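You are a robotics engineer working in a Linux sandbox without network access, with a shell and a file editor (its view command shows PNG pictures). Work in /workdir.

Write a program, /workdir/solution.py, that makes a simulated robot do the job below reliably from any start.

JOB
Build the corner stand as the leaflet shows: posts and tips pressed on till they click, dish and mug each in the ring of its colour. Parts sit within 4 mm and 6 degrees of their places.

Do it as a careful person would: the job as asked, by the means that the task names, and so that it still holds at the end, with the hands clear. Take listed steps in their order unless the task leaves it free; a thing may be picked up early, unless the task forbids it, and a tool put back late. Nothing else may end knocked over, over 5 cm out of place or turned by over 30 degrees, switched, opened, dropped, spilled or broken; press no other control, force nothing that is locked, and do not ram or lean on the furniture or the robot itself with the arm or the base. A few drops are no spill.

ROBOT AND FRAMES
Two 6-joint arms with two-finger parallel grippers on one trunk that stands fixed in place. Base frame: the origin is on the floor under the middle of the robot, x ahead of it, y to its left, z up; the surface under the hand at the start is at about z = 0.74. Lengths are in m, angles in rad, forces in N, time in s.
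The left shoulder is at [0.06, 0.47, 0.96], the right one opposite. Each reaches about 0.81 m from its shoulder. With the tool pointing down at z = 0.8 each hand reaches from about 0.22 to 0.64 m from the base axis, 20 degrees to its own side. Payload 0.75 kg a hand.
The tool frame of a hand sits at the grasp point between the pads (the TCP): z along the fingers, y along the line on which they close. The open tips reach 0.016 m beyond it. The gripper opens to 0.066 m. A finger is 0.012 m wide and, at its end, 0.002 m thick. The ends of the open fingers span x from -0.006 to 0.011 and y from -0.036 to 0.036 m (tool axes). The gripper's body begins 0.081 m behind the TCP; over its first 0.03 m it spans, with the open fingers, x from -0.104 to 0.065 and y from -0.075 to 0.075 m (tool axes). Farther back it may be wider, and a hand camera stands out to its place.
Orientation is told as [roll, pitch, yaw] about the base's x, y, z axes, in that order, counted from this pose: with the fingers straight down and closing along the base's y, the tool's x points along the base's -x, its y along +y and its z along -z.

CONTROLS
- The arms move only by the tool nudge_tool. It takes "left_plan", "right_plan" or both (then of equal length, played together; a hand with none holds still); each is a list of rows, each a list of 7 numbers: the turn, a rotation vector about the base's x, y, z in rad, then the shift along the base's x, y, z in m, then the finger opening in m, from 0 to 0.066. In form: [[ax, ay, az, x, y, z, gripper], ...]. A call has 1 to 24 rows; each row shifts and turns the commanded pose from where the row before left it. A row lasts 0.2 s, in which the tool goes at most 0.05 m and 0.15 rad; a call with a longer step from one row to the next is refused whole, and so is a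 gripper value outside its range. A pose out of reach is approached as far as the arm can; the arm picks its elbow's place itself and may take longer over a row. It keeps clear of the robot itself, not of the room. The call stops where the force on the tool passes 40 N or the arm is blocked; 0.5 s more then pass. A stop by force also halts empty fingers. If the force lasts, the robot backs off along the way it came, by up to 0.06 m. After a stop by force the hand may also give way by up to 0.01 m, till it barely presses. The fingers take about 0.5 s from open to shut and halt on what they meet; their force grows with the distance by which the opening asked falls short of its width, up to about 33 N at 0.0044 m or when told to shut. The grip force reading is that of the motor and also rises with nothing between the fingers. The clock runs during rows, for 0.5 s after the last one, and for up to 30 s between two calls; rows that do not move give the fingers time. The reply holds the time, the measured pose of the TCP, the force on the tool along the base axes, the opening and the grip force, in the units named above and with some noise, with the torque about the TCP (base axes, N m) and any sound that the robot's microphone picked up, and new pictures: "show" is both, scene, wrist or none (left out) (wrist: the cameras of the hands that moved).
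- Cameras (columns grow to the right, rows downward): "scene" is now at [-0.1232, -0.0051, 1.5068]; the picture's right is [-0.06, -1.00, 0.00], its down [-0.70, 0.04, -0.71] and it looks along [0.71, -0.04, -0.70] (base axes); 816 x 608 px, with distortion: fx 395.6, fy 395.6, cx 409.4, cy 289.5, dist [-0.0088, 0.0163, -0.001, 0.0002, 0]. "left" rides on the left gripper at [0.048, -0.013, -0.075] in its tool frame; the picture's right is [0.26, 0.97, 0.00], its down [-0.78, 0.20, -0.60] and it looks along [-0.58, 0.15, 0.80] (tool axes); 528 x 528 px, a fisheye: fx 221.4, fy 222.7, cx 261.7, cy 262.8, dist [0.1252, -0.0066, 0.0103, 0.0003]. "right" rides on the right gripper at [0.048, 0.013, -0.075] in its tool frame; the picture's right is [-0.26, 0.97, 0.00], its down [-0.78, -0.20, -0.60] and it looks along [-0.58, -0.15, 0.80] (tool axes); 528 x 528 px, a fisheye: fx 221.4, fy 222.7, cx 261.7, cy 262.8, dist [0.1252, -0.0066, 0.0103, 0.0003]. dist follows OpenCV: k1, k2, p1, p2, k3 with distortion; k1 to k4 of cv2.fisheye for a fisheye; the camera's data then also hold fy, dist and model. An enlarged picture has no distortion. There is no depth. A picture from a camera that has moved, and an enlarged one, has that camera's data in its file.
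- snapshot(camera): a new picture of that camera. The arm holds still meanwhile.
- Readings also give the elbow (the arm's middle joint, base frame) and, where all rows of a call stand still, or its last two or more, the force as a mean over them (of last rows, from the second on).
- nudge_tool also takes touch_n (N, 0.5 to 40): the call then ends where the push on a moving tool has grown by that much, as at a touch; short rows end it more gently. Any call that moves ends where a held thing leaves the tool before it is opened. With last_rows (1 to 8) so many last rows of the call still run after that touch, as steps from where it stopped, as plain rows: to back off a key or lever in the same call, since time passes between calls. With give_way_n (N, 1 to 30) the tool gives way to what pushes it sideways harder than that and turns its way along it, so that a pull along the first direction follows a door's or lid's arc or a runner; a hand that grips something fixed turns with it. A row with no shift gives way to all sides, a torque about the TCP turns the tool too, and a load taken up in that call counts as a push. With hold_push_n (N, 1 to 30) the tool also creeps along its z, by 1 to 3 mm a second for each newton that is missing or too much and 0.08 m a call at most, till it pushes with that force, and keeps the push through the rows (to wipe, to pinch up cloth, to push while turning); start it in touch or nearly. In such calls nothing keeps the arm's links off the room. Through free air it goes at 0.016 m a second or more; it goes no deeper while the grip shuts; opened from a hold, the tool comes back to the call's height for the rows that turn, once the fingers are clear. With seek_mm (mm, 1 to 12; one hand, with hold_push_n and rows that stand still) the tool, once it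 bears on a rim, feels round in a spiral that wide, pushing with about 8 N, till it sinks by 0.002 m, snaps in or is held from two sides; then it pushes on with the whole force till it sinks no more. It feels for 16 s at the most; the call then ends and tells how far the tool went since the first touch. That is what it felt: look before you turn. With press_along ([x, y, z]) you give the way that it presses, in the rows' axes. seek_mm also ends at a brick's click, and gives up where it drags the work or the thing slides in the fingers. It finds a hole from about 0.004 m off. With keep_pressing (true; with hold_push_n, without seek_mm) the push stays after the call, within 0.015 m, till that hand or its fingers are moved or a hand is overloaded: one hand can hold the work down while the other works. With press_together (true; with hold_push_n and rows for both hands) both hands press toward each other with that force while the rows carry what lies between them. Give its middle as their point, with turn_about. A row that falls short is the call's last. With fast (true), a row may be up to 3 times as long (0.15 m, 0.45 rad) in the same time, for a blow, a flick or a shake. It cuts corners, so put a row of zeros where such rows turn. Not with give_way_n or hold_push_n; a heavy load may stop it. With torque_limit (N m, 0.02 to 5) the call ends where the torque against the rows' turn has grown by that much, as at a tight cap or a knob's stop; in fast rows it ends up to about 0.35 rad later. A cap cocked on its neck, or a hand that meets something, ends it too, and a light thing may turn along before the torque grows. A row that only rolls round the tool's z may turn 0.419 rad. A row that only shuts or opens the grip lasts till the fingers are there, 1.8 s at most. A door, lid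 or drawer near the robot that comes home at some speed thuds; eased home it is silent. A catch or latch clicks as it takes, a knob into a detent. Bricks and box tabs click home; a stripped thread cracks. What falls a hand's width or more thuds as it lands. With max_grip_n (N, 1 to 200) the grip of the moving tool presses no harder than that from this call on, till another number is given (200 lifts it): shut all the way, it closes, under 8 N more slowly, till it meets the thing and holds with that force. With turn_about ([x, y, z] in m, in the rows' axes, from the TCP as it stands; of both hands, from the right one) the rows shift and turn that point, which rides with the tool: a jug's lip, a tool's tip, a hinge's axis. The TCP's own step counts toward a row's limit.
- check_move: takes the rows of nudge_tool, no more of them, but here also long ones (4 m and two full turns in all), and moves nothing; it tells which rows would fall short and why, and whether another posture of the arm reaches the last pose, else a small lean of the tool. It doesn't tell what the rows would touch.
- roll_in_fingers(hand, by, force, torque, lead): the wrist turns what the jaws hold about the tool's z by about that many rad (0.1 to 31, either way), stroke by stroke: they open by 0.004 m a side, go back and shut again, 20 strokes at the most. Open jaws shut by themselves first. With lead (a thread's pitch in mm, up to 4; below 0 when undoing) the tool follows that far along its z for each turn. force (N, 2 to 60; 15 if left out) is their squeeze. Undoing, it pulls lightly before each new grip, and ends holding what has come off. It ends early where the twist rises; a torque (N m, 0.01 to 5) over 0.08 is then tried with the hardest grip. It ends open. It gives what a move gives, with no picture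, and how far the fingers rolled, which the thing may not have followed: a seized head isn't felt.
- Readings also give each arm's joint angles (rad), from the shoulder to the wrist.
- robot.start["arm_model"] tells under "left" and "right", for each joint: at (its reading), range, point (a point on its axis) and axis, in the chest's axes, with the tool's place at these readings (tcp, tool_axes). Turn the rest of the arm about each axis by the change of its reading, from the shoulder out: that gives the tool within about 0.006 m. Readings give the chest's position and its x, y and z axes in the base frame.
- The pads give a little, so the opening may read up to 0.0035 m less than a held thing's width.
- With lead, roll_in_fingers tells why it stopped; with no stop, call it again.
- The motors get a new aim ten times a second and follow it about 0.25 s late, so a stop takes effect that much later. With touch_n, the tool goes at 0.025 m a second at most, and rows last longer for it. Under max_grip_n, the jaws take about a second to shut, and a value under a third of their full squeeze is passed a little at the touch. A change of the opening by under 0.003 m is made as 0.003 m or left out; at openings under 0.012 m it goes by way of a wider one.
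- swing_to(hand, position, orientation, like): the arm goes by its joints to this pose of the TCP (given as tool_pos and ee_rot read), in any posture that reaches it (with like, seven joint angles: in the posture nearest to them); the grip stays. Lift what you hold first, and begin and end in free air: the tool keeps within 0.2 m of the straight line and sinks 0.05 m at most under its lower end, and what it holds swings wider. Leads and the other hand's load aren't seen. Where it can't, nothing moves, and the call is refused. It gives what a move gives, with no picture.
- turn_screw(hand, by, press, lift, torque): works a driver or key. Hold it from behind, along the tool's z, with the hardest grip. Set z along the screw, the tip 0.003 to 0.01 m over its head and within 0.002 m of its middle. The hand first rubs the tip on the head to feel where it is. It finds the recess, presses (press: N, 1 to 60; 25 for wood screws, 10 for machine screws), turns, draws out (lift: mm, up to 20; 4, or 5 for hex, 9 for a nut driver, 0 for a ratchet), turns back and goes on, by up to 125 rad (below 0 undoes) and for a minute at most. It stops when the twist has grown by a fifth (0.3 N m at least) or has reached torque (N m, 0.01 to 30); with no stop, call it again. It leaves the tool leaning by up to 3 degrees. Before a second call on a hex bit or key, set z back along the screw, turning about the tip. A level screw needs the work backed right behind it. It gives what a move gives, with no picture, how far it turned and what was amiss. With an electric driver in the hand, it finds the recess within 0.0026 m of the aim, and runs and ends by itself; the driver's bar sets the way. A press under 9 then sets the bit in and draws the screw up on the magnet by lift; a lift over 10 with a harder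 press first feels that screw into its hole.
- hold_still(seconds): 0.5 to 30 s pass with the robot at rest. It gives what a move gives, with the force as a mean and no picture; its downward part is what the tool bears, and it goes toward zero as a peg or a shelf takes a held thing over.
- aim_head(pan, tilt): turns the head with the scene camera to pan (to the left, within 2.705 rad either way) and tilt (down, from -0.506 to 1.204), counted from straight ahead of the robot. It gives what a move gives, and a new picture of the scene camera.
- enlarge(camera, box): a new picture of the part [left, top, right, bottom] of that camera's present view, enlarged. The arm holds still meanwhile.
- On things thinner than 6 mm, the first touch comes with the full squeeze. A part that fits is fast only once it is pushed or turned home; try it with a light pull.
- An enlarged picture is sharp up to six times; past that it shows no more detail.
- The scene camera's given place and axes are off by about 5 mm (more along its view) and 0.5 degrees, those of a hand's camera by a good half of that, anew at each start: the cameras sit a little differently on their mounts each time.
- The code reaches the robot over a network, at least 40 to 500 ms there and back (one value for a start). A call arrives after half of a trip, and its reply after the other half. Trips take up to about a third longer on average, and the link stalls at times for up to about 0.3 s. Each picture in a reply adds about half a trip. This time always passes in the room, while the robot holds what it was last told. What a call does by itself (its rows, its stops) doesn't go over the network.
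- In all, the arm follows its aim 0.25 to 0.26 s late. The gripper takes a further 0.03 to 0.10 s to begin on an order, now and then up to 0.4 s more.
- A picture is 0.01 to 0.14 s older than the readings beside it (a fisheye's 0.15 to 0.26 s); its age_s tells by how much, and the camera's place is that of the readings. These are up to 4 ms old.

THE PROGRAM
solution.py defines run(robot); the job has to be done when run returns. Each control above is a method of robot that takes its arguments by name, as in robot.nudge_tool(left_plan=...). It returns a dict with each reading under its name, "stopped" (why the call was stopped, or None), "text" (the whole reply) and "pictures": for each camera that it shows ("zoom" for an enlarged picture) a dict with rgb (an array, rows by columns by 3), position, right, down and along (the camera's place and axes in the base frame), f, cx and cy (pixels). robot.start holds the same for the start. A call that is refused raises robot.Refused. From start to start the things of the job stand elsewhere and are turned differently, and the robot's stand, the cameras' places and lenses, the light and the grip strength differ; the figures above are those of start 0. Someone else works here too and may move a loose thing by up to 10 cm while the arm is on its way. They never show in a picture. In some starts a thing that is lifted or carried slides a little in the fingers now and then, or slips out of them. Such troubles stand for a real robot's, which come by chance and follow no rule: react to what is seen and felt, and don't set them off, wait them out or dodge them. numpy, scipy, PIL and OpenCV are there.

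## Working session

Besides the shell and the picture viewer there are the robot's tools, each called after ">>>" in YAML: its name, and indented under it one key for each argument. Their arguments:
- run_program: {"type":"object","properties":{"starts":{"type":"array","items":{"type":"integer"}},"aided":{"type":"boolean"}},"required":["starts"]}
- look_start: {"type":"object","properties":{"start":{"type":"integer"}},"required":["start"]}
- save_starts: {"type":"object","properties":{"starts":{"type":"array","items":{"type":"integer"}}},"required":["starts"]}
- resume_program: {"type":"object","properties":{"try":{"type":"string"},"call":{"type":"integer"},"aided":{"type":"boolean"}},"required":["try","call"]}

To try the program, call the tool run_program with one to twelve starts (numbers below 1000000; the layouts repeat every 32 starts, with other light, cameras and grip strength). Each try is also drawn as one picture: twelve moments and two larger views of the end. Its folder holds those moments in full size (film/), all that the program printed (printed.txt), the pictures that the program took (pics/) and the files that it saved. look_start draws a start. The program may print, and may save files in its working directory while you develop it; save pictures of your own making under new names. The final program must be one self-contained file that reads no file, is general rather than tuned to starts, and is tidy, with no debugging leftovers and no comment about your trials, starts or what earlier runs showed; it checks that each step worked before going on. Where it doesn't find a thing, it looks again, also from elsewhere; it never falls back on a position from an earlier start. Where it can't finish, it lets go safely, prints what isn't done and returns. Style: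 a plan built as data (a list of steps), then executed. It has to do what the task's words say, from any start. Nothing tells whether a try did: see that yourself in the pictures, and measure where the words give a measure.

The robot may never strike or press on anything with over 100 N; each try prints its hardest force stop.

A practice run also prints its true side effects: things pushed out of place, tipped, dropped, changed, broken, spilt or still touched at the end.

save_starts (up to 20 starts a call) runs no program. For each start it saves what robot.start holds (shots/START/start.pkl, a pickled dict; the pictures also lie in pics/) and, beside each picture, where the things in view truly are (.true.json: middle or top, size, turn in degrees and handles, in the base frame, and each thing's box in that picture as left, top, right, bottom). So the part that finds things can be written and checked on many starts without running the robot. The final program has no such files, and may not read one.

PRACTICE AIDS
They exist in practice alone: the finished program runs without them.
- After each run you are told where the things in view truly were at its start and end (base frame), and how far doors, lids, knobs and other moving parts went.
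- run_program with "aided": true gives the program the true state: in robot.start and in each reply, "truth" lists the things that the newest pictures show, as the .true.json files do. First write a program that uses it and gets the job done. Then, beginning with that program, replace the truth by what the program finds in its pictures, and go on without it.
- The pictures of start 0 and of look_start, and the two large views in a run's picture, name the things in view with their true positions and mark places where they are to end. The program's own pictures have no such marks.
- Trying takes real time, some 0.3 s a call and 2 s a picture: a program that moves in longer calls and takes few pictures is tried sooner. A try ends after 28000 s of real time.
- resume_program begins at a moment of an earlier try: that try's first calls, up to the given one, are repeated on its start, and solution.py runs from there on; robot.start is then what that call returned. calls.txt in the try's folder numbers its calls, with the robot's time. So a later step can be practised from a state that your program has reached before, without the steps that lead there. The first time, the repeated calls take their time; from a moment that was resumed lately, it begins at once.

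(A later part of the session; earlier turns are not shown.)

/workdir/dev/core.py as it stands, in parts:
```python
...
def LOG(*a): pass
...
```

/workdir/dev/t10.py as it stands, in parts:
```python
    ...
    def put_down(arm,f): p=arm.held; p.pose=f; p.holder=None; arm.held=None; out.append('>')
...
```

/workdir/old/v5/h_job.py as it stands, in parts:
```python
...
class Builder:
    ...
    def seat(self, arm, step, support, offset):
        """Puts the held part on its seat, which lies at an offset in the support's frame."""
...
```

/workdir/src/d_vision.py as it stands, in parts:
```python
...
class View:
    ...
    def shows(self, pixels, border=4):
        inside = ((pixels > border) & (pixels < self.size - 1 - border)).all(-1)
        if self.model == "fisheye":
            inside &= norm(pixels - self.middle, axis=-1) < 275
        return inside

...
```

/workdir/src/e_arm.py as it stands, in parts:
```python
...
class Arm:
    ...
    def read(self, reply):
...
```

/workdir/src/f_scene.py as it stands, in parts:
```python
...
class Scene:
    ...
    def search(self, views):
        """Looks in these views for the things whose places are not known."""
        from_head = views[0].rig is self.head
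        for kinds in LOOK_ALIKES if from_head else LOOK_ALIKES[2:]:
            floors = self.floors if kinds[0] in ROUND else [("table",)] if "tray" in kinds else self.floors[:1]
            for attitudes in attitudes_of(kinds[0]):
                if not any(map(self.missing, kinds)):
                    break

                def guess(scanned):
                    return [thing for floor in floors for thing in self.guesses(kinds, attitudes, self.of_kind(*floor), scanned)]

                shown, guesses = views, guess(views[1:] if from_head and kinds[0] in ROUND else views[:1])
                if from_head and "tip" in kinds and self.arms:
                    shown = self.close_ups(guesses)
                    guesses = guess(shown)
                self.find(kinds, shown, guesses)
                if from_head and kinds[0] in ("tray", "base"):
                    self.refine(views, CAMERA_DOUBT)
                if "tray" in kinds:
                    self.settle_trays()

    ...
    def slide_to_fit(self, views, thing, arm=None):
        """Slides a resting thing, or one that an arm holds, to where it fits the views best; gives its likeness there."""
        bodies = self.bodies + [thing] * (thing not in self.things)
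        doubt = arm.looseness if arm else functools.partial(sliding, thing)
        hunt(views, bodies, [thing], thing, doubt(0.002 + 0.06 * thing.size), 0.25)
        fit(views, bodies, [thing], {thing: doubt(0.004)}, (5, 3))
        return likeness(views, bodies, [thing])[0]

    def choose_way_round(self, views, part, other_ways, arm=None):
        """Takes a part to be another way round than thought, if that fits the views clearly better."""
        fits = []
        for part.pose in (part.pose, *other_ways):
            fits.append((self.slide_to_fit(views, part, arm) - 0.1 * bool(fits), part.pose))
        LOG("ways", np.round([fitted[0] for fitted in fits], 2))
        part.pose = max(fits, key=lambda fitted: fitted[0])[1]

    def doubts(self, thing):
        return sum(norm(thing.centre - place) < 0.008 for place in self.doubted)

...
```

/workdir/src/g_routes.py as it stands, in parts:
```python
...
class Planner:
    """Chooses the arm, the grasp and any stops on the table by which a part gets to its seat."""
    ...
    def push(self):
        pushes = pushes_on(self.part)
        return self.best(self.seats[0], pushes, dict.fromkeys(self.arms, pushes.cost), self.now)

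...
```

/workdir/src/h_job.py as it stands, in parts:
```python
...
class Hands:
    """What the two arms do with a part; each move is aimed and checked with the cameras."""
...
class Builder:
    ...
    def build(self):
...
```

```bash
cd /workdir && cat src/h_job.py
```

```text
# ----------------------------------------------------------------------------
# Handling the parts
# ----------------------------------------------------------------------------

GRIPPED_FORCES = {"post": np.arange(3, 19, 2.5), "tip": (3, 5.5, 8)}  # a harder push would cock a tip in the fingers
FUMBLES = 0.0015 * np.array([(0, 0, 0), (0, 0, 0), (1, 0, 0), (-0.5, 0.87, 0), (-0.5, -0.87, 0)])


class Seat(NamedTuple):
    support: Thing
    offset: np.ndarray  # the part's pose in the support's frame
    depth: float
    tight: float

    @property
    def pose(self):
        return self.support.pose @ self.offset

    def misfit(self, part):
        """How far a part's feet are beside and above their places, at most, and how far it leans."""
        offsets = apply(part.pose, feet_of(part)) - apply(self.pose, feet_of(part))
        return norm(offsets[:, :2], axis=1).max(), offsets[:, Z].max(), np.arccos(min(part.pose[2, 2], 1))

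    def has_entered(self, part):
        beside, above, _ = self.misfit(part)
        LOG("down", part, self.pose)
        return beside < 0.004 and above < (self.depth + self.tight) / 2 + 0.0015

    def holds(self, part):
        beside, above, lean = self.misfit(part)
        LOG("down", part, self.pose)
        return beside < 0.004 and above < self.depth / 2 and lean < (0.04 if self.tight else 0.06)


def feet_of(part):
    """The points by which a part meets its seat."""
    return np.zeros((1, 3)) if part.kind in ROUND else level(PEGS, 0.0)


def held_foot(arm):
    """The middle of the held part's feet, in the tool's frame."""
    return apply(inv(arm.pose) @ arm.held.pose, feet_of(arm.held).mean(0))


def resting(frame, height):
    """The nearest upright pose at a height."""
    return pose((*frame[:2, 3], height), swing(frame[:3, Z], UP) @ frame[:3, :3])


class Hands:
    """What the two arms do with a part; each move is aimed and checked with the cameras."""

    def __init__(self, scene):
        self.scene, self.arms = scene, scene.arms

    def terrain(self, arm):
        return Terrain([thing for thing in self.scene.things if thing is not arm.held])

    def travel(self, arm, goal):
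        arm.follow(self.terrain(arm).path(arm, goal, arm.gap if arm.held else arm.opening))

    def park(self, arm):
        """Takes an arm out of the way of the other one and of the head's camera."""
        place = np.array([0.3, 0.55 * arm.side, 1.04])
        if norm(arm.pose[:3, 3] - place) > 0.05:
            self.travel(arm, pose(place) @ leaning(arm.heading(place), 0.3))

    def take_turn(self, arm):
        self.park(self.arms[arm is self.arms[0]])

    def view_from(self, arm, spot):
        """Holds an arm's camera over a spot on the table, and looks."""
        self.take_turn(arm)
        goals = raised(pose((*spot, TABLE_TOP)) @ leaning(arm.heading(np.r_[spot, 0]), 0.15), np.arange(0.19, 0.36, 0.04))
        room = self.terrain(arm).room(arm, arm.joints_for(goals, JOINT_LOW[2]), arm.opening, 0.03)
        self.travel(arm, goals[np.argmax(room > 0.03)] if room.max() > 0.03 else goals[-1])
        return self.scene.look(arm)

    def pick(self, route):
        arm, part = route.arm, route.part
        grasp = inv(part.pose) @ route.tool

        def over(height):
            return raised(part.pose @ grasp, height)

        close = part.middle[Z] + 0.014
        self.take_turn(arm)
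        arm.opening = opening_for(route.width)
        self.travel(arm, over(close + 0.05))
        for height in (close, close / 2):
            self.scene.look(arm, part)
            arm.move(over(height), stride=0.015)
        arm.settle(over(close / 2), np.zeros(3), across=0.0015, tries=2)
        arm.move(over(0), stride=0.01)
        arm.settle(over(0), np.zeros(3), across=0.001, tries=3)
        LOG("grasp", arm, part, grasp)
        arm.grip(0.0)
        if not -0.004 < arm.gap - route.width < 0.003 or arm.gap < 0.001:
            raise Trouble(f"the fingers did not close on the {part.kind}")
        part.pose = pose(-(inv(arm.pose) @ over(0))[Y, 3] * arm.pose[:3, Y]) @ part.pose
        part.holder, arm.held = arm.hand, part
        if part.kind == "post" and not part.lies and 0.003 < part.place[Z] - TABLE_TOP < 0.01:
            self.scene.things.append(Thing("tray pin", pose(part.place)))
        arm.move(raised(arm.pose, 0.025), stride=0.007)

    def let_go(self, arm, support=None):
        """Takes off the pressure, opens the fingers and lifts them clear."""
        part, arm.held = arm.held, None
        part.holder = support
        arm.press(arm.pose, np.zeros(3), [0])
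        arm.grip(opening_for(arm.gap))
        arm.move(raised(arm.pose, max(part.middle[Z], 0.02) + 0.015), stride=0.01)

    def put_down(self, arm, frame, fall):
        part = arm.held
        self.travel(arm, arm.bringing(frame, fall + 0.04))
        self.scene.look(arm, part)
        arm.move(arm.bringing(frame, fall + 0.012))
        self.scene.look(arm, part)
        arm.settle(arm.bringing(frame, fall + 0.008), apply(inv(arm.pose), part.centre), across=0.003, angle=0.015)
        arm.move(arm.bringing(frame, fall - 0.002), stride=0.005, free=False)
        part.pose = pose((part.place - frame[:3, 3]) * (1, 1, 0)) @ frame
        self.let_go(arm)

    def enter(self, arm, seat):
        """Lowers the held part over its peg or into its ring, as far as it goes freely."""
        part = arm.held
        self.travel(arm, arm.bringing(seat.pose, seat.depth + 0.035))
        self.scene.look(arm, part, seat.support)
        for fumble in pose(FUMBLES):
            for height in (0.014, 0.007):
                arm.move(arm.bringing(seat.pose, seat.depth + height), stride=0.01)
                self.scene.look(arm, part, seat.support)
            goal, foot = fumble @ arm.bringing(seat.pose, seat.tight), held_foot(arm)
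            arm.settle(raised(goal, seat.depth - seat.tight + 0.004), foot, angle=0.025 if part.kind in ROUND else 0.009, tries=5)
            LOG("hover", arm, part, seat.pose)
            arm.move(pose(apply(goal, foot) - apply(arm.pose, foot)) @ arm.pose, stride=0.005, free=False)
            arm.press(arm.pose, foot, [1.5])
            if not arm.clicked and part.kind != "tip":  # too little of a tip shows once it is down
                self.scene.look(arm, part, seat.support)
            if arm.clicked or seat.has_entered(part):
                return
        raise Trouble(f"the {part.kind} does not go down onto its seat")

    def press_in_grip(self, arm, seat):
        """Sets the held part straight on its peg, and presses on it."""
        goal, foot = arm.bringing(seat.pose, 0), held_foot(arm)
        arm.press(pose(apply(arm.pose, foot) - apply(goal, foot)) @ goal, foot, GRIPPED_FORCES[arm.held.kind])

    def fit_on(self, arm, seat):
        """Puts the held part on its seat; it then belongs to the seat's support."""
        part, arm.clicked = arm.held, False
        if not seat.tight:
            self.enter(arm, seat)
            self.let_go(arm)
            part.pose = resting(part.pose, seat.pose[2, 3])
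            self.scene.look(arm, part, seat.support)
            if not seat.holds(part):
                raise Trouble(f"the {part.kind} does not sit in its place")
            part.pose, part.holder, part.home = resting(part.pose, seat.pose[2, 3]), seat.support, True
            return
        entered = False
        try:
            self.enter(arm, seat)
            entered = True
            if not arm.clicked:
                self.press_in_grip(arm, seat)
        finally:
            if entered or arm.clicked:  # it is never lifted again: it might take a shelf up with it
                part.pose = seat.pose if arm.clicked else resting(part.pose, seat.pose[2, 3] + seat.tight)
                part.fast, part.home = arm.clicked, arm.clicked and part.kind == "post"  # a tip may click though cocked
                self.let_go(arm, seat.support)

    def press_home(self, part, seat):
        """Presses on a part with the flat side of a finger till it has clicked and stands straight."""
        route = Planner(self.scene, part, seat.pose, leniency=0.5).push()
        if np.isinf(route.cost):
            raise Trouble(f"no arm can press on the {part.kind}")
        arm, top = route.arm, 2 * part.middle
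        pad = apply(inv(route.tool) @ seat.pose, top)
        LOG("push", route)

        def over(frame, height):
            return pose(apply(frame, top) + height * UP - route.tool[:3, :3] @ pad, route.tool[:3, :3])

        self.take_turn(arm)
        arm.opening, arm.clicked = 0.0, part.fast
        self.travel(arm, over(seat.pose, 0.03))
        self.scene.look(arm, part, seat.support)
        for _ in range(3):
            if not (part.fast or seat.has_entered(part)):
                part.holder = None
                raise Trouble(f"the {part.kind} is not on its peg")
            arm.move(over(part.pose, 0.008), stride=0.01)
            arm.settle(over(part.pose, 0.006), pad, across=0.0015, tries=2)
            try:
                arm.move(over(part.pose, 0), stride=0.005, free=False)
                arm.press(over(part.pose, 0), pad, [6])
                arm.press(over(seat.pose, 0), pad, np.arange(8, 37, 4.0), least=32)
                arm.press(arm.pose, pad, [0])
            finally:
                part.fast = arm.clicked
            arm.move(raised(arm.pose, 0.025), stride=0.01)
            part.pose = seat.pose if part.fast else part.pose
            self.scene.look(arm, part, seat.support)
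            if part.fast and seat.holds(part):
                break
        if not part.fast:
            raise Trouble(f"the {part.kind} did not click")
        part.pose, part.home = seat.pose, True

    def get_clear(self):
        """Frees and parks both arms; a part that has slipped out of the fingers is forgotten."""
        for arm in self.arms:
            arm.rest()
            if arm.held and arm.gap < 0.001:
                self.scene.things.remove(arm.held)
                arm.held = None
            if not arm.held and arm.opening < 0.01:
                arm.grip(min(arm.gap + 0.015, OPEN))
            self.park(arm)


# ----------------------------------------------------------------------------
# The job
# ----------------------------------------------------------------------------

class Step(NamedTuple):
    part: str       # what is put on
    support: str    # the part that carries it
    place: tuple    # in the support's frame
    depth: float    # how far it goes down over a peg or into a ring
    tight: float    # how much of that takes a firm push, which ends in a click

    def __str__(self):
        return f"{self.part} on the {self.support}"


def leaflet_plan():
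    """The leaflet's steps in order."""
    return [*[Step("post", "base", (*peg, SLAB_TOP), depth=0.012, tight=0.001) for peg in PEGS],
            Step("soap shelf", "base", (0, 0, SLAB_TOP + POST_RISE), depth=0.009, tight=0),
            Step("dish", "soap shelf", (*RING, SHELF_FLOOR), depth=0.006, tight=0),
            *[Step("post", "soap shelf", (*peg, STUD_FOOT), depth=0.012, tight=0.001) for peg in PEGS],
            Step("mug shelf", "soap shelf", (0, 0, STUD_FOOT + POST_RISE), depth=0.009, tight=0),
            *[Step("tip", "mug shelf", (*peg, STUD_FOOT), depth=0.009, tight=0.005) for peg in PEGS],
            Step("mug", "mug shelf", (*RING, SHELF_FLOOR), depth=0.006, tight=0)]


NEAR_VIEWPOINTS, FAR_VIEWPOINTS = np.array([(0.4, 0.27), (0.38, 0.06)]), np.array([(0.58, 0.08), (0.62, 0.32)])
MOVES_PER_STEP = 14
KEEP_OUT = [turned("room", [(0.09, 0), (0.09, 0.01), (0, 0.01)])]


class Builder:
    """Carries out a plan: again and again it takes up the first step that is not done."""

    def __init__(self, robot, plan):
        self.scene = Scene(robot, [Arm(robot, name) for name in ("left", "right")])
        self.hands, self.arms, self.plan = Hands(self.scene), self.scene.arms, plan
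        self.troubles = (Trouble, robot.Refused, np.linalg.LinAlgError)
        self.prepared, self.ghosts, self.set_aside, self.misses = False, (), [], 0

    def look_around(self, viewpoints):
        """Looks from the hands' cameras, which also shows how the arms truly stand."""
        for arm, spot in itertools.product(self.arms, viewpoints):
            self.scene.search(self.hands.view_from(arm, spot * (1, arm.side)))

    def prepare(self):
        for arm in self.arms:
            self.hands.park(arm)
        self.scene.aim_head()
        for arm in self.arms:
            self.scene.calibrate_camera(arm)
        self.scene.survey()
        self.scene.survey(zoom=2 if any(map(self.scene.missing, STOCK)) else 1)
        self.look_around(NEAR_VIEWPOINTS)
        self.scene.floors.append(FLAT)
        self.prepared = True

    def take_stock(self, zoom=1):
        self.hands.get_clear()
        self.scene.survey(zoom)

    def part_at(self, step):
        """The part that has been put on a step's seat, if any."""
        return next((part for part in self.scene.of_kind(step.part) if part.holder and part.holder.kind == step.support
                     and norm(apply(part.holder.pose, step.place) - part.place) < 0.01), None)

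    def to_do(self):
        return [step for step in self.plan if not ((part := self.part_at(step)) and part.home)]

    def next_step_for(self, kind):
        return next((step for step in self.to_do() if step.part == kind), None)

    def support_of(self, step):
        """The part that carries a step's seat, or a ghost of it in its place if it is not there yet."""
        if earlier := self.next_step_for(step.support):
            return Thing(step.support, self.support_of(earlier).pose @ pose(earlier.place))
        if self.scene.missing(step.support):
            raise Trouble(f"the {step.support} is not to be seen")
        return self.scene.of_kind(step.support)[0]

    def planner(self, part, ghosts=(), leniency=0.0):
        step = self.next_step_for(part.kind)
        return Planner(self.scene, part, self.support_of(step).pose @ pose(step.place), ghosts, leniency)

    def early_route(self):
        """A route away for a part that the growing stand would hem in."""
        for part in self.scene.loose(*ROUND):
            support = self.support_of(self.next_step_for(part.kind))
            if (support not in self.scene.things and self.set_aside.count(part) < 2
                    and norm((part.centre - support.centre)[:2]) < 2 * support.size):
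                planner = self.planner(part, [support], leniency=0.5)
                if planner.hemmed_in() and np.isfinite((route := planner.relayed()).cost):
                    return route
        return None

    def own_route(self, step):
        """The best route of a part to a step's seat; parts that stand round the dish go first."""
        seat = apply(self.support_of(step).pose, step.place)
        parts = self.scene.loose(step.part)
        parts = [part for part in parts if norm(part.place - seat) < 0.02] or parts
        for leniency in (0.0, 0.8):
            planners = [self.planner(part, leniency=leniency) for part in parts]
            routes = [planner.straight() for planner in planners]
            if cheapest(routes).cost > RELAY_COST + 3:
                routes += [planner.relayed() for planner in planners]
            best = min(routes, key=lambda route: route.cost + sum(25 * norm(route.part.place - dish.place)
                                                                  for dish in self.scene.loose("dish")))
            if np.isfinite(best.cost):
                return best
        return None

    def clearing_route(self, step):
        """A route away for the nearest part that may be in the way of a step's own."""
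        pairs = [(norm(other.centre - part.centre), part, other) for part in self.scene.loose(step.part)
                 for other in self.scene.loose(*ROUND) if other is not part]
        for distance, part, other in sorted(pairs, key=lambda pair: pair[0]):
            if distance < 0.06 + part.size + other.size:
                route = self.planner(other, [Thing("keep out", pose(part.centre), KEEP_OUT)], leniency=0.5).relayed()
                if np.isfinite(route.cost):
                    return route
        return None

    def fetch(self, step):
        """Picks up the part that is to move next."""
        for look_again in (lambda: self.take_stock(zoom=2), lambda: self.look_around(NEAR_VIEWPOINTS),
                           lambda: self.look_around(FAR_VIEWPOINTS)):
            if not self.scene.loose(step.part) or self.scene.missing("base"):
                look_again()
        if not self.scene.loose(step.part):
            raise Trouble(f"no loose {step.part} is to be seen")
        route = self.early_route() or self.own_route(step) or self.clearing_route(step)
        if not route:
            for part in self.scene.loose(step.part):
                self.scene.doubt(part)
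            raise Trouble(f"no arm can take a {step.part} to its seat")
        LOG("route", step, route)
        self.hands.pick(route)
        self.ghosts, self.misses = route.ghosts, 0
        self.set_aside += [route.part] * bool(route.ghosts)

    def deliver(self, arm, step):
        """Takes the held part to its seat, or to a stop: on its way there, out of the way, or to be gripped anew."""
        to_seat = step is not None and arm.held.kind == step.part and not self.ghosts and self.misses < 3
        self.misses += 1
        frame, fall = self.planner(arm.held, self.ghosts).place(arm, to_seat)
        LOG("deliver", arm, frame, fall is None)
        if fall is None:
            support = self.support_of(step)
            self.hands.fit_on(arm, Seat(support, inv(support.pose) @ frame, step.depth, step.tight))
        else:
            self.hands.put_down(arm, frame, fall)

    def holding_arm(self):
        return next((arm for arm in self.arms if arm.held), None)

    def carry_out(self, step):
        """Makes one move toward a step; after the last step it looks at the whole once more."""
        if not self.prepared:
            self.prepare()
        if not self.part_at(step):
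            if not self.holding_arm():
                self.fetch(step)
            self.deliver(self.holding_arm(), step)
        if (part := self.part_at(step)) and not part.home:
            self.hands.press_home(part, Seat(part.holder, pose(step.place), step.depth, step.tight))
        if not self.to_do():
            self.take_stock()

    def attempt(self, action, *arguments):
        """Does an action, and tells whether it went without trouble."""
        try:
            action(*arguments)
        except self.troubles as trouble:
            print(f"Trouble: {trouble}")
            return False
        return True

    def build(self):
        moves = collections.Counter()
        while (to_do := self.to_do()) and moves[to_do[0]] < MOVES_PER_STEP:
            LOG("state", self)
            moves[to_do[0]] += 1
            if self.attempt(self.carry_out, to_do[0]):
                for arm in self.arms:
                    arm.bad_postures.clear()
            else:
                for arm in self.arms:
                    arm.bad_postures.append(arm.joints)
                self.attempt(self.take_stock)
        for _ in range(3):
            if self.holding_arm():
                self.attempt(self.deliver, self.holding_arm(), None)
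            self.attempt(self.hands.get_clear)
        print("Not done: " + ", ".join(map(str, to_do)) if to_do else "The stand is built.")


def run(robot):
    Builder(robot, leaflet_plan()).build()
```

```bash
cd /workdir && cat dev/runner.py dev/core.py dev/t10.py dev/brief.sh dev/both.sh dev/stub.py dev/endtruth.py
```

```text
import sys,time,io,traceback; sys.path.insert(0,'/workdir/dev')
import core
from core import *
from tiptruth import tips_on_shelf
class P(pickle.Pickler):
    def persistent_id(s,o): return 'robot' if isinstance(o,Rec) else None
def run(robot):
    cv2.setNumThreads(1)
    cfg=json.load(open('/workdir/dev/cfg.json')); rec=Rec(robot); out=open('dev.log','w'); t0=time.time(); S=dict(n=0,truth=[],base=0)
    def say(*a): print('%3d %4.0f'%(rec.n+S['base'],time.time()-t0),*a,file=out,flush=True)
    put=rec._put
    def _put(name,kw,r):
        if r.get('truth') and r.get('pictures'): S['truth']=r['truth']
        if r.get('heard'): say('   heard',r['heard'])
        if r.get('stopped'): say('   STOPPED',r['stopped'])
        put(name,kw,r); rec._last=r
    rec._put=_put
    NAMES={'marble stand base':'base','bamboo post':'post','post tip':'tip','round soap dish':'dish','tooth mug':'mug'}
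    def err(t):
        if t is None: return None
        c=[(np.array(u['centre']),u) for u in S['truth'] if NAMES.get(u['name'],u['name'])==t.kind]
        if not c: return None
        mid=apply(t.pose,{'base':(.07,.07,.016),'soap shelf':(.07,.07,.0145),'mug shelf':(.07,.07,.013),'dish':(0,0,.0115),'mug':(0,0,.037)}.get(t.kind,t.middle))
        p,u=min(c,key=lambda a:norm(a[0]-mid)); return mid-p,u
    def LOG(tag,*a):
        if tag=='camera': say(tag,a[0],mm(a[1]),'q%.2f'%a[2][0])
        elif tag=='found':
            if a[1]>0.2: e=err(a[2]); say(tag,a[0],'%.2f'%a[1],a[2].centre.round(3),'axis',a[2].pose[:3,2].round(1),mm(e[0]) if e else '')
        elif tag=='recheck':
            if a[1]<0.45: say(tag,a[0].kind,'q%.2f share%.2f'%a[1:])
        elif tag=='look':
            sc,arm,part,views,subjects,starts,q=a; S['n']+=1; E=all_edges(views,sc.bodies,subjects)
            for e in E: e.search(3)
            if cfg.get('dump'):
                keep=[(v.rgb,v.gradients) for v in views]
                for v in views: v.rgb=cv2.imencode('.png',v.rgb.astype(np.uint8))[1]; v.gradients={}
                with open('look%03d.pk'%S['n'],'wb') as f: P(f).dump((sc,arm,part,views,subjects))
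                for v,(a_,b_) in zip(views,keep): v.rgb,v.gradients=a_,b_
            ims=[draw(v,E) for v in views]; ims=[cv2.resize(im,(int(im.shape[1]*528/im.shape[0]),528)) for im in ims]
            cv2.imwrite('dbg%03d_%s.jpg'%(S['n'],part.kind.replace(' ','') if part else 'x'),np.hstack(ims)[...,::-1],[1,92])
            e=err(part); eb=err((sc.of_kind('base') or [None])[0])
            rel=''
            if part and part.in_hand: rel=' inhand '+str(mm(twist_between(inv(starts[arm.hand])@starts[part],inv(arm.pose)@part.pose)))
            elif part: rel=' part '+str(mm(twist_between(starts[part],part.pose)[:3]))
            say('  look#%d'%S['n'],'q',np.round(q,2),'hand',mm(twist_between(starts[arm.hand],arm.pose)),rel,*(['err',mm(e[0]-eb[0]),'tilt',e[1]['tilt']] if e and eb else []))
        elif tag=='route':
            r=a[1]; g=inv(r.part.pose)@r.tool; say('ROUTE',r.part.kind+'(aside)'*bool(r.ghosts),'on the x',r.arm.name,'cost %.1f lean %.2f w%.0f'%(r.cost,np.arccos(np.clip(-r.tool[2,2],-1,1)),r.width*1e3),r.part.place.round(3),r.arm.joints_for(r.tool).round(2))
        elif tag=='push': r=a[0]; say(' PUSH',r.part.kind,r.arm.name,'cost %.1f lean %.2f'%(r.cost,np.arccos(-r.tool[2,2])),r.arm.joints_for(r.tool).round(2))
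        elif tag=='grasp': arm,part,g=a; say('  grasp miss',mm(twist_between(part.pose@g,arm.pose)))
        elif tag=='deliver': arm,f,seated=a; say(' deliver','seat' if seated else 'stop',f[:3,3].round(3),'gap %.1f'%(arm.gap*1e3),arm.joints_for(f@inv(arm.held.pose)@arm.pose).round(2))
        elif tag in('hover','down'): part,seat=a[-2:]; say('  '+tag,mm(twist_between(seat,part.pose)))
        elif tag=='press': arm,f,st=a; say('  press',f,mm(twist_between(st,arm.pose)),'F',arm.reading('ft_force'))
        elif tag=='state':
            b=a[0]
            keep,b.troubles=b.troubles,None
            with open('state%03d.pk'%(rec.n+S['base']),'wb') as f: P(f).dump((b,rec.start))
            b.troubles=keep
            if cfg.get('steps') and 13-len(b.to_do())>=cfg['steps']: raise SystemExit
        elif tag=='truth':
            if S['truth'] or a: say('  TRUTH',tips_on_shelf(rec.snapshot(camera='scene')),*a)
        else: say(tag,*a)
    core.LOG=LOG; core.print=lambda *a:(say('PRINT',*a),print(*a))
    if cfg.get('patch'): exec(open('/workdir/dev/patch.py').read(),core.__dict__)
    try:
        if robot.start.get('time')==0: core.run(rec)
        else:
            def when(run,call): return next(float(l.split()[1]) for l in open(glob.glob('/workdir/runs/%s*/calls.txt'%run)[0]) if l.split()[0]==str(call))
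            cfg['resume']=min(cfg['resume'],key=lambda c:abs(when(*c)-robot.start['time'])); S['base']=cfg['resume'][1]; say('resumed',cfg['resume'])
            u=pickle.Unpickler(open(glob.glob('/workdir/runs/%s/state%03d.pk'%tuple(cfg['resume']))[0],'rb')); u.persistent_load=lambda p:rec
            b,rec.start=u.load(); upgrade(b); S['base']=cfg['resume'][1]; b.troubles=(Trouble,rec.Refused); (core.experiment(b,cfg) if cfg.get('experiment') else b.build())
    except SystemExit: pass
    except Exception:
        say(traceback.format_exc()); print('CRASH',traceback.format_exc()[-300:])
    say('end')
import glob,pickle,json,os,sys
sys.path.insert(0,'/workdir/dev')
_S=os.environ.get('SRC','src')
for _f in sorted(_S+'/'+f for f in os.listdir('/workdir/'+_S) if f.endswith('.py')):
    exec(compile(open('/workdir/'+_f).read(),_f,'exec'))
from devlib import load, Rec
def LOG(*a): pass
def support(e,tol=1.5): return int((e.found&(abs(e.errors())<tol)).sum())
Edges.support=support
from mont import mont
np.set_printoptions(precision=4, suppress=True, linewidth=170)
def flat_pose(x,y,z,yaw=0.): return pose((x,y,z))@about(Z,yaw)
def mm(t): return (np.array(t)*[1e3,1e3,1e3,57.3,57.3,57.3][:len(t)]).round(1)
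def truth_things(ts):
    out=[Thing('table',flat_pose(0,0,0.74))]
    for t in ts:
        n=t['name']; c=np.array(t['centre']); z=c[2]-t['size'][2]/2; yaw=np.radians(t['yaw']-90)
        k={'marble stand base':'base','bamboo post':'post','post tip':'tip','round soap dish':'dish','tooth mug':'mug','black shelf tray':'tray','black post tray':'tray'}.get(n,'tray' if 'tray' in n else n)
        if 'leaflet' in n: out.append(Thing('leaflet',flat_pose(c[0],c[1],0.74,np.radians(t['yaw']+90))@pose((-0.0965,0,0)))); continue
        if k not in SHAPES: continue
        if t['tilt']==0: z=t['foot_top_z'][0]
        P=flat_pose(c[0],c[1],z,yaw)
        if k in('base','soap shelf','mug shelf'): P=P@pose((-0.07,-0.07,0))
        if t['tilt']>80 and k=='tip': P=flat_pose(c[0],c[1],0.74,np.pi/2)@lying('tip',1)[0]
        out.append(Thing(k,P))
    return out
def draw(view,edges,scale=1):
    im=view.rgb.astype(np.uint8).copy(); im=cv2.resize(im,None,fx=scale,fy=scale,interpolation=cv2.INTER_CUBIC) if scale!=1 else im
    for e in edges:
        if e.view is not view or not len(e.local): continue
        px=view.project(apply(e.thing.pose,e.local)); ok=e.found&(abs(e.errors())<1.5)
        for p,o in zip(px,ok):
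            q=((p+0.5)*scale-0.5)*16
            cv2.circle(im,(int(q[0]),int(q[1])),18,(0,255,255) if o else (255,0,0),-1,cv2.LINE_AA,4)
    return im
def shapes_for(g):
    keep=dict(G); G.update(g); S=make_shapes(); G.update(keep); return S
def calibrate(groups, keys, rounds=6, G=None):
    """groups: list of (views, things, subjects, priors)"""
    from scipy.spatial import cKDTree
    G=dict(G or globals()['G'])
    def setshapes(G):
        S=shapes_for(G)
        for _,things,_,_ in groups:
            for t in things:
                if t.kind in S: t.reshape(S[t.kind])
        return S
    for rd in range(rounds):
        setshapes(G); reach=[8,6,4,3,3,3,3,3,3,3][rd]
        H=np.eye(len(keys))/0.003**2; g=np.zeros(len(keys)); tot=[0,0,0]
        SS=[shapes_for({**G,k:G[k]+2e-5}) for k in keys]
        for views,things,subjects,priors in groups:
            fit(views,things,subjects,priors,(reach,reach)); free=list(priors); E=all_edges(views,things,subjects)
            for e in E: e.search(reach)
            Js=[];Jg=[];w=[];er=[]
            for e in E:
                eye=apply(inv(e.thing.pose),e.view.eye); sp=max(5/e.view.scale_at(e.thing.centre),0.0006)
                base=e.view.project(apply(e.thing.pose,e.local)); cols=[]
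                for S in SS:
                    P=np.vstack([p for s in S[e.thing.kind] for p,_ in s.edges(eye,sp)])
                    d,i=cKDTree(P).query(e.local); c=((e.view.project(apply(e.thing.pose,P[i]))-base)*e.normals).sum(1)/2e-5
                    cols.append(np.where(d<1e-4,c,0))
                Jg.append(np.array(cols).T); Js.append(e.slopes(free)); r=e.errors(); er.append(r); w.append(e.found/(1+(r/(0.4*reach))**2)**2)
                tot[0]+=len(r); tot[1]+=e.support(); tot[2]+=(np.minimum(abs(r),1.5)*e.found).sum()
            Js,Jg,w,er=np.vstack(Js),np.vstack(Jg),np.concatenate(w),np.concatenate(er)
            A=Js.T@(w[:,None]*Js)+block_diag(*[inv(priors[b]) for b in free]); B=Js.T@(w[:,None]*Jg); Ai=inv(A)
            H+=Jg.T@(w[:,None]*Jg)-B.T@Ai@B; g+=Jg.T@(w*er)-B.T@Ai@(Js.T@(w*er))
        st=np.linalg.solve(H,g)
        for k,s in zip(keys,st): G[k]+=s
        print(rd,tot[0],tot[1],'mean err %.3f'%(tot[2]/tot[0]))
    setshapes(G)
    print(' '.join('%s=%.2f(%.2f)'%(k,G[k]*1e3,s*1e3) for k,s in zip(keys,np.sqrt(np.diag(inv(H))))))
    return G
def upgrade(b):
    b.scene.__dict__.setdefault('floors',[('table','tray'),FLAT])
    for t in b.scene.things: t.reshape(SHAPES[t.kind]); t.__dict__.setdefault('home',bool(t.holder and not t.in_hand))
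def load_state(run,call):
    u=pickle.Unpickler(open(f'/workdir/runs/{run}/state{call:03d}.pk','rb')); u.persistent_load=lambda p:None
    b,_=u.load(); upgrade(b); return b
def load_look(path):
    u=pickle.Unpickler(open(path,'rb')); u.persistent_load=lambda p:None
    sc,arm,part,views,subjects=u.load()
    for v in views: v.rgb=cv2.imdecode(v.rgb,1)
    for t in sc.things: t.reshape(SHAPES[t.kind])
    return sc,arm,part,views,subjects
# offline: routes for all layouts from the truth
import sys,time; sys.path.insert(0,'/workdir/dev')
from core import *
import json
def all_truth(s):
    seen=[]
    for cam in('scene','left','right'):
        for t in json.load(open(f'/workdir/shots/{s}/pics/000_{cam}.true.json'))['things']:
            if not any(u['name']==t['name'] and u['centre']==t['centre'] for u in seen): seen.append(t)
    return seen
def setup(s):
    class R: Refused=ValueError; start=pickle.load(open(f'/workdir/shots/{s}/start.pkl','rb'))
    b=Builder(R,leaflet_plan()); sc=b.scene; sc.things=truth_things(all_truth(s)); base,=sc.of_kind('base')
    if not sc.of_kind('leaflet'): sc.things.append(Thing('leaflet',flat_pose(base.centre[0]+0.2,base.centre[1],0.74)))
    if len(sc.of_kind('tray'))<2:
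        P=np.mean([p.place for p in sc.of_kind('post')],0); S=np.mean([p.centre for p in sc.of_kind('soap shelf','mug shelf')],0)
        for c in (P,S):
            if all(norm(t.place[:2]-c[:2])>0.1 for t in sc.of_kind('tray')): sc.things.append(Thing('tray',flat_pose(c[0],c[1],0.74)))
    return b,sc,base
if __name__=='__main__':
  import core
  for s in map(int,sys.argv[1:]):
    b,sc,base=setup(s); out=[]; t0=time.time()
    def pick(r):
        g=inv(r.part.pose)@r.tool; r.arm.hand.pose=r.tool; r.arm.gap=r.width; r.arm.held=r.part; r.part.holder=r.arm.hand
        out.append('%s%s%.1f/%.0f'%(r.part.kind[0]+'*' if r.ghosts else '',r.arm.name[0].upper() if r.width>0.004 else r.arm.name[0],np.arccos(-r.tool[2,2]),r.cost))
        if r.part.kind=='post' and not r.part.lies and r.part.place[2]>.743: sc.things.append(Thing('tray pin',pose(r.part.place)))
    def fit_on(arm,seat): p=arm.held; p.pose=seat.pose; p.holder=seat.support; arm.held=None; out.append(' ')
    def put_down(arm,f): p=arm.held; p.pose=f; p.holder=None; arm.held=None; out.append('>')
    b.hands.pick,b.hands.fit_on,b.hands.put_down=pick,fit_on,put_down; b.prepared=True; b.take_stock=b.hands.get_clear=lambda:None; b.look_around=lambda v:None
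    core.print=lambda t:out.append('[%s]'%t[:45])
    b.build(); print(s,'%.0fs'%(time.time()-t0),''.join(out).replace('[The stand is built.]',''),flush=True)
#!/bin/bash
# brief.sh RUNPREFIX : compact log
for d in $(ls -d /workdir/runs/$1 2>/dev/null || ls -d /workdir/runs/$1*); do echo "== $d"; python3 - $d <<'PY'
import sys,re
last=''; out=[]; qs=[]
def flush():
    global qs
    if out: print(' | '.join(out)+('  minq %.2f/%.2f n%d'%(min(q[0] for q in qs),min(q[1] for q in qs),len(qs)) if qs else '')); out.clear()
    qs=[]
L=open(sys.argv[1]+'/dev.log').read().split('\n')
for i,l in enumerate(L):
    m=re.match(r'\s*(\d+)\s+(\d+)\s+(.*)',l)
    if not m:
        if l: flush(); print(l)
        continue
    n,t,r=m.groups(); r=re.sub(r'\s+',' ',r).replace('[ ','[')
    if r.startswith('look#'):
        q=re.search(r"q \[([^\]]+)\]",r).group(1).split(); qs.append([float(x) for x in q]); last=r.split()[0][4:]
    elif r.startswith('ROUTE'): flush(); m=re.match(r'ROUTE (.*) on the .* (left|right) cost ([\d.]+) lean (\S+)',r); out.append('%s t%s %s %s %s c%s l%s'%(n,t,last,*[g for g in (m[1],m[2][0],m[3],m[4])]))
    elif r.startswith('deliver'): out.append(r.split()[1])
    elif r.startswith('down'): v=re.search(r'\[([^\]]*)\]',r).group(1).split(); out.append('d(%.1f,%s)'%((float(v[0])**2+float(v[1])**2)**.5,v[2]))
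    elif r.startswith('heard'):
        nx=re.search(r'press ([\d.]+)',L[i+1]); out.append(r[6:]+('@'+nx[1] if nx else ''))
    elif r.startswith(('PRINT','STOPPED','Traceback','end','ASIDE')): out.append('**%s %s %s'%(n,last,r)); flush()
flush()
PY
done
#!/bin/bash
# both.sh script a b c d ... : runs the script on the starts in two processes
export OMP_NUM_THREADS=1 OPENBLAS_NUM_THREADS=1
s=$1; shift; n=$(( ($#+1)/2 ))
python3 $s "${@:1:$n}" > /tmp/a.txt 2>&1 &
python3 $s "${@:$((n+1))}" > /tmp/b.txt 2>&1; wait; cat /tmp/a.txt /tmp/b.txt
import sys
sys.path.insert(0, '/workdir/dev')
import runner


def run(robot):
    runner.run(robot)
import sys; sys.path.insert(0,'/workdir/dev')
from tiptruth import *
for d in sorted(g for a in sys.argv[1:] for g in glob.glob('/workdir/runs/'+a+'*')):
    run=d.split('/')[-1]; last=None; hist={0:[],1:[],2:[]}
    try:
      for i,(n,kw,r) in enumerate(replies(run)):
        out=tips_on_shelf(r)
        if r.get('heard') and 'snap' in str(r['heard']): 
            for h in hist.values():
                if h and h[-1]!='S': h.append('S')
        if out:
            last=out; T=r['truth']
            for k,p,t in out:
                s='%.0f,%.0f,%.0f/%d'%(*p,t)
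                if p[2]<12 and s not in hist[k][-2:]: hist[k].append(s)
    except Exception as e: pass
    if last:
        print(run,'posts tilt',[t['tilt'] for t in T if t['name']=='bamboo post'],'shelf',[t['tilt'] for t in T if 'shelf' in t['name'] and 'tray' not in t['name']])
        for k in hist: print('   ',k,' '.join(hist[k][:14]))
```

```bash
cd /workdir && echo '{"dump":1}' > dev/cfg.json && cat dev/sub.py && python3 - <<'E'
import re
p='/workdir/dev/t10.py'; s=open(p).read()
s=s.replace("def fit_on(arm,seat): p=arm.held; p.pose=seat.pose; p.holder=seat.support; arm.held=None; out.append(' ')",
"""def fit_on(arm,seat):
        p=arm.held; p.pose=seat.pose; p.holder=seat.support; arm.held=None; p.home=not seat.tight; out.append(' '*p.home)
    def press_home(p,seat):
        r=Planner(sc,p,seat.pose,leniency=0.5).push(); p.home=p.fast=True
        out.append('(%s%.0f) '%(r.arm.name[0],r.cost))""")
s=s.replace("def put_down(arm,f): p=arm.held; p.pose=f; p.holder=None; arm.held=None; out.append('>')","def put_down(arm,f,fall): p=arm.held; p.pose=f; p.holder=None; arm.held=None; out.append('>'+'!'*bool(fall))")
s=s.replace("b.hands.pick,b.hands.fit_on,b.hands.put_down=pick,fit_on,put_down;","b.hands.pick,b.hands.fit_on,b.hands.put_down,b.hands.press_home=pick,fit_on,put_down,press_home;")
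open(p,'w').write(s)
p='/workdir/src/f_scene.py'; s=open(p).read()
old=s[s.index("        fits = []\n        for part.pose in"):s.index("    def doubts(self")]
new='''        fits = []
        for frame, handicap in [(part.pose, 0.0), *zip(other_ways, itertools.repeat(0.1))]:
            part.pose = frame
            fits.append((self.slide_to_fit(views, part, arm) - handicap, part.pose))
        LOG("ways", np.round([fitted[0] for fitted in fits], 2))
        part.pose = max(fits, key=lambda fitted: fitted[0])[1]

'''
open(p,'w').write(s.replace(old,new))
E
time bash dev/both.sh dev/t10.py $(seq 0 31)
```

```text
def sub(path, a, b):
    path='/workdir/'+path; s=open(path).read(); assert s.count(a)==1, (path,s.count(a),a); open(path,'w').write(s.replace(a,b))
def between(path, a, b, new):
    path='/workdir/'+path; s=open(path).read(); i=s.index(a); j=s.index(b,i+1) if b else len(s); open(path,'w').write(s[:i]+new+s[j:])
0 12s R0.6/1(l1) R0.4/1(r1) R0.3/0(l1) l0.1/1 r0.3/0 R0.8/1(l1) R0.5/1(r1) R0.4/1(l1) l0.3/1 R0.9/4(l1) R0.9/3(r1) R0.6/2(l1) R0.6/1 
1 24s L0.7/2(l1) R0.6/1(l1) R0.7/2(l1) l0.1/0 r0.6/1 L0.9/3(l1) R0.7/1(l1) R0.8/2(l1) l0.1/0 L0.3/1(l1) L0.6/2(l1) R0.9/4(l1) R0.8/2 
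2 38s R0.7/2(l1) R0.3/0(r1) R0.4/1(l1) l0.1/1 r0.4/0 R0.8/1(l1) R0.4/1(r1) R0.5/1(l1) l0.3/1 R0.9/5(l1) R0.6/2(r1) R0.1/10>R0.7/2(l1) R0.6/1 
3 24s t*L0.3/6>L0.4/1(l1) L0.3/0(l1) L0.7/2(l0) l0.0/0 l0.7/2 L0.5/0(l1) L0.6/1(l1) L0.8/3(l1) l0.1/0 L0.0/1(l1) L0.3/1(l1) L0.5/1(l1) R0.9/10>L0.4/0 
4 22s t*L0.3/5>L0.4/1(l1) L0.3/0(l1) L0.7/2(l0) l0.0/0 l0.6/2 L0.5/0(l1) L0.6/1(l1) L0.8/3(l1) l0.1/0 L0.0/1(l1) L0.5/1(l1) L0.0/1(l1) R0.4/5>L0.1/0 
5 29s t*L0.4/6>L0.7/2(l1) L0.5/0(l1) L0.9/3(l0) l0.1/0 r0.8/2 L0.6/1(l1) R0.8/2(l1) R0.9/3(l1) l0.1/0 L0.0/0(l1) L0.4/1(l1) L0.8/4(l1) R1.0/3 
6 17s L0.4/1(l1) L0.3/0(l1) L0.7/2(l1) l0.1/0 l0.7/3 L0.5/0(l1) L0.6/1(l1) L0.9/4(l1) l0.1/0 L0.3/3(l1) L0.5/2(l1) L0.7/2(l1) L0.9/4 
7 20s R0.7/1(l1) R0.3/0(r1) R0.5/1(l1) l0.0/0 r0.4/0 R0.8/1(l1) R0.4/1(r1) R0.6/1(l1) l0.2/0 L0.5/1(l1) R0.5/2(r1) R1.0/4(l1) R0.7/1 
8 19s R0.7/3(l1) R0.4/0(r1) R0.6/1(l1) l0.0/0 r0.5/1 R0.9/2(l1) R0.5/1(r1) R0.7/1(l1) l0.1/0 L0.5/2(l1) R0.7/2(r1) R0.8/4(l1) R0.7/1 
9 18s t*L0.5/7>L0.6/1(l1) R0.6/1(l1) R0.8/2(l1) l0.1/0 r0.7/2 L0.8/3(l1) R0.7/1(l1) R0.9/2(l1) l0.1/0 L0.3/1(l1) R0.8/2(l1) L0.8/4(l1) R0.9/2 
10 18s L0.6/1(l1) R0.5/1(r1) R0.6/2(l1) l0.1/0 r0.6/1 R0.9/3(l1) R0.6/1(r1) R0.7/1(l1) l0.1/0 L0.7/2(l1) R0.8/2(r1) R0.9/3(l1) R0.8/1 
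11 19s R0.8/4(l1) R0.5/1(l1) R0.5/1(l1) l0.0/0 r0.6/1 R0.9/3(l1) R0.7/1(l1) R0.6/1(l1) l0.2/0 L0.7/3(l1) R0.8/4(r1) R0.7/3(l1) R0.8/1 
12 19s L0.8/3(l1) R0.7/2(l1) R0.7/1(l1) l0.1/0 r0.7/2 L0.6/1(l1) R0.8/2(l1) R0.8/1(l1) l0.1/0 L0.5/1(l1) L0.7/2(r1) R0.9/4(l1) R0.9/2 
13 19s R0.7/3(l1) R0.4/0(r1) R0.7/2(l1) l0.0/0 r0.6/1 R0.9/2(l1) R0.4/1(r1) R0.8/2(l1) l0.2/0 L0.9/4(l1) R0.7/2(r1) R0.8/5(l1) R0.8/1 
14 23s R0.8/4(l1) R0.5/1(r1) R0.6/1(l1) l0.0/0 r0.6/1 L0.8/2(l1) R0.6/1(l1) R0.8/1(l1) l0.2/0 L0.8/6(l1) R0.7/2(r1) R0.9/3(l1) R0.8/1 
15 20s R0.9/4(l1) R0.7/2(r2) R0.5/1(l1) l0.2/2 r0.6/1 R1.0/3(l1) R0.8/2(r1) R0.6/1(l1) l0.5/1 L0.5/2(l1) R0.9/4(r1) R0.8/2(l1) R0.8/1 
16 24s L0.7/2(l1) R0.7/2(r2) R0.8/4(l1) l0.0/1 r0.7/2 L0.9/4(l1) R0.8/1(l1) R0.9/3(l1) l0.3/0 L0.5/1(l1) R0.9/3(r1) R0.8/9>L0.5/1(l1) R0.9/3 
17 30s t*L0.6/8>L0.7/2(l1) R0.6/1(l1) R0.9/4(l1) l0.0/0 r0.4/7>l0.3/0 L0.9/4(l1) R0.7/1(r1) R1.0/3(l1) l0.2/0 L0.6/1(l1) R0.9/3(r1) L0.5/1(l1) R0.9/2 
18 24s R0.8/3(l1) R0.5/1(r1) R0.5/1(l1) l0.3/2 r0.6/1 R0.9/2(l1) R0.6/1(r1) R0.7/1(l1) l0.4/1 L0.8/4(l1) R0.9/3(r1) R0.8/3(l1) R0.8/1 
19 24s L0.4/1(l1) L0.4/0(l1) L0.7/2(l1) l0.1/0 r0.8/8>l0.3/0 L0.5/0(l1) L0.7/1(l1) L0.8/3(l1) l0.1/0 L0.2/1(l1) L0.4/1(l1) L0.5/2(l1) R0.4/5>L0.1/0 
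20 37s L0.6/1(l1) L0.8/2(l1) L0.8/2(l1) l0.0/0 r0.6/7>l0.1/0 R0.3/6>L0.3/0(l1) R1.0/3(l1) R0.3/5>L0.3/0(l1) l0.2/0 L0.5/1(l1) L0.5/3(l1) L0.7/3(l1) R0.8/8>L0.3/0 
21 15s L0.6/1(l1) L0.8/2(l1) R0.6/2(l1) l0.1/0 r0.8/2 L0.8/3(l1) R0.9/2(l1) R0.8/1(l1) l0.1/0 L0.0/1(l1) L0.6/2(r1) R0.8/4(l1) R0.9/2 
22 18s L0.6/1(l1) R0.6/1(l1) R0.6/2(l1) l0.1/0 r0.6/1 L0.8/3(l1) R0.7/1(l1) R0.8/1(l1) l0.1/0 L0.2/1(l1) L0.7/2(r1) R0.9/5(l1) R0.8/2 
23 22s t*L0.7/8>L0.6/1(l1) R0.5/1(l1) R0.6/2(l1) l0.1/0 r0.6/1 R0.9/3(l1) R0.6/1(l1) R0.8/1(l1) l0.1/0 L0.4/1(l1) R0.7/2(l1) R0.8/4(l1) R0.8/3 
24 18s L0.5/1(l1) L0.7/2(l1) R0.7/3(l1) l0.0/0 r0.8/3 L0.7/2(l1) R0.9/2(l1) R0.9/2(l1) l0.2/0 L0.4/1(l1) L0.8/3(r2) L0.7/3(l1) R1.0/3 
25 18s t*L0.2/6>L0.4/1(l1) L0.3/0(l1) L0.7/2(l0) l0.1/0 l0.6/2 L0.5/0(l1) L0.6/1(l1) L0.8/3(l1) l0.1/0 L0.0/1(l1) L0.6/2(l1) L0.2/1(l1) R1.1/4 
26 27s L0.7/2(l1) R0.6/2(l1) R0.9/3(l1) l0.0/0 r0.8/2 L0.9/4(l1) R0.7/1(l1) R1.0/3(l1) l0.3/0 L0.6/2(l1) R0.9/3(r1) R0.6/8>L0.5/1(l1) R0.9/4 
27 28s L0.7/2(l1) L0.5/0(l1) L0.6/1(l1) l0.1/0 r0.3/7>l0.1/0 L0.8/2(l1) R0.9/2(l1) R0.9/2(l1) l0.1/0 L0.5/1(l1) L0.6/2(r1) R0.3/8>L0.5/1(l1) R1.0/3 
28 19s L0.6/1(l1) R0.6/2(l1) R0.6/1(l1) l0.1/0 r0.6/1 L0.7/3(l1) R0.7/1(l1) R0.7/1(l1) l0.1/0 L0.5/1(l1) L0.7/3(r1) R0.8/3(l1) R0.8/1 
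29 18s L0.6/1(l1) R0.6/1(l1) R0.6/2(l1) l0.1/0 r0.6/1 L0.8/3(l1) R0.7/1(l1) R0.8/1(l1) l0.1/0 L0.3/1(l1) R0.8/4(r1) R0.8/5(l1) R0.8/2 
30 43s t*L0.6/8>t*L0.6/8>L0.6/1(l1) L0.7/2(l1) L0.8/2(l1) l0.0/0 m*R0.4/6>p*R0.3/6>r0.4/6>l0.2/0 L0.6/1(l1) R1.0/3(l1) R0.5/6>L0.2/0(l1) l0.2/0 L0.4/1(l1) L0.8/3(l1) L0.5/1(l1) L0.3/0 
31 33s t*R0.0/17>R0.8/3(l1) R0.4/0(r1) R0.7/2(l1) l0.1/0 r0.6/1 L0.6/1(l1) R0.4/1(r1) R0.8/2(l1) l0.1/0 L0.6/1(l1) L0.6/3(l1) L0.6/4(l1) R0.8/1 
real	6m41.668s
user	12m12.848s
sys	0m5.026s
```

```bash
cd /workdir && cat > dev/build.py <<'E'
"""src/*.py -> dev/final.py without the development hooks."""
import ast,glob,re,sys,collections
text=''.join(open(f).read() for f in sorted(glob.glob('/workdir/src/*.py')))
lines=text.split('\n'); drop=set()
for n in ast.walk(ast.parse(text)):
    if isinstance(n,ast.Expr) and isinstance(n.value,ast.Call) and getattr(n.value.func,'id','')=='LOG': drop|=set(range(n.lineno-1,n.end_lineno))
text='\n'.join(l for i,l in enumerate(lines) if i not in drop)
assert text.count(' and self.arms:')==1; text=text.replace(' and self.arms:',':')
text=re.sub(r'\n{4,}','\n\n\n',text).rstrip()+'\n'
tree=ast.parse(text); assert 'LOG' not in text
used=collections.Counter(re.findall(r'[A-Za-z_]\w*',text))
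for n in ast.walk(tree):
    names=[]
    if isinstance(n,(ast.FunctionDef,ast.ClassDef)): names=[n.name]
    elif isinstance(n,ast.Name) and isinstance(n.ctx,ast.Store): names=[n.id]
    elif isinstance(n,ast.Attribute) and isinstance(n.ctx,ast.Store): names=[n.attr]
    elif isinstance(n,(ast.Import,ast.ImportFrom)): names=[(a.asname or a.name).split('.')[0] for a in n.names]
    for name in names:
        if used[name]<2 and not name.startswith('__') and name not in('run','_'): print('unused',name)
for f in ast.walk(tree):
    if isinstance(f,ast.FunctionDef):
        loads={n.id for n in ast.walk(f) if isinstance(n,ast.Name) and isinstance(n.ctx,ast.Load)}
        for name in {n.id for n in ast.walk(f) if isinstance(n,ast.Name) and isinstance(n.ctx,ast.Store)}|{a.arg for a in f.args.args}:
            if name not in loads and name not in('_','self'): print('unused local',f.name,name)
open('/workdir/dev/final.py','w').write(text)
L=text.split('\n'); print(len(L),'lines; longest',max(map(len,L)),'; over 120:',sum(len(l)>120 for l in L))
exec(compile(text,'final','exec'),{'__name__':'final'})
E
python3 - <<'E'
p='/workdir/src/a_geom.py'; s=open(p).read()
if not s.startswith('"""'):
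    s='''"""Builds the corner stand as its leaflet shows.

The job is a list of steps (leaflet_plan) that a Builder carries out in order. Every thing is found by laying a
model of its edges on the pictures; the same pictures show where the soft arms truly are. After each move the
program checks what came of it, and where something is amiss it looks over the table again and plans anew.
"""

'''+s
    open(p,'w').write(s)
p='/workdir/dev/brief.sh'; s=open(p).read()
s=s.replace("    elif r.startswith('deliver')","    elif r.startswith('PUSH'): out.append('PUSH '+r.split()[2][0]+r.split()[6])\n    elif r.startswith('deliver')")
open(p,'w').write(s)
E
python3 dev/build.py; cat dev/cfg.json; cat solution.py
df -h /workdir | tail -1; du -sh runs
```

```text
unused local edges eye
1952 lines; longest 134 ; over 120: 18
{"dump":1}
import sys
sys.path.insert(0, '/workdir/dev')
import runner


def run(robot):
    runner.run(robot)
/dev/vda        252G  9.7G   72G  12% /
7.9G	runs
```

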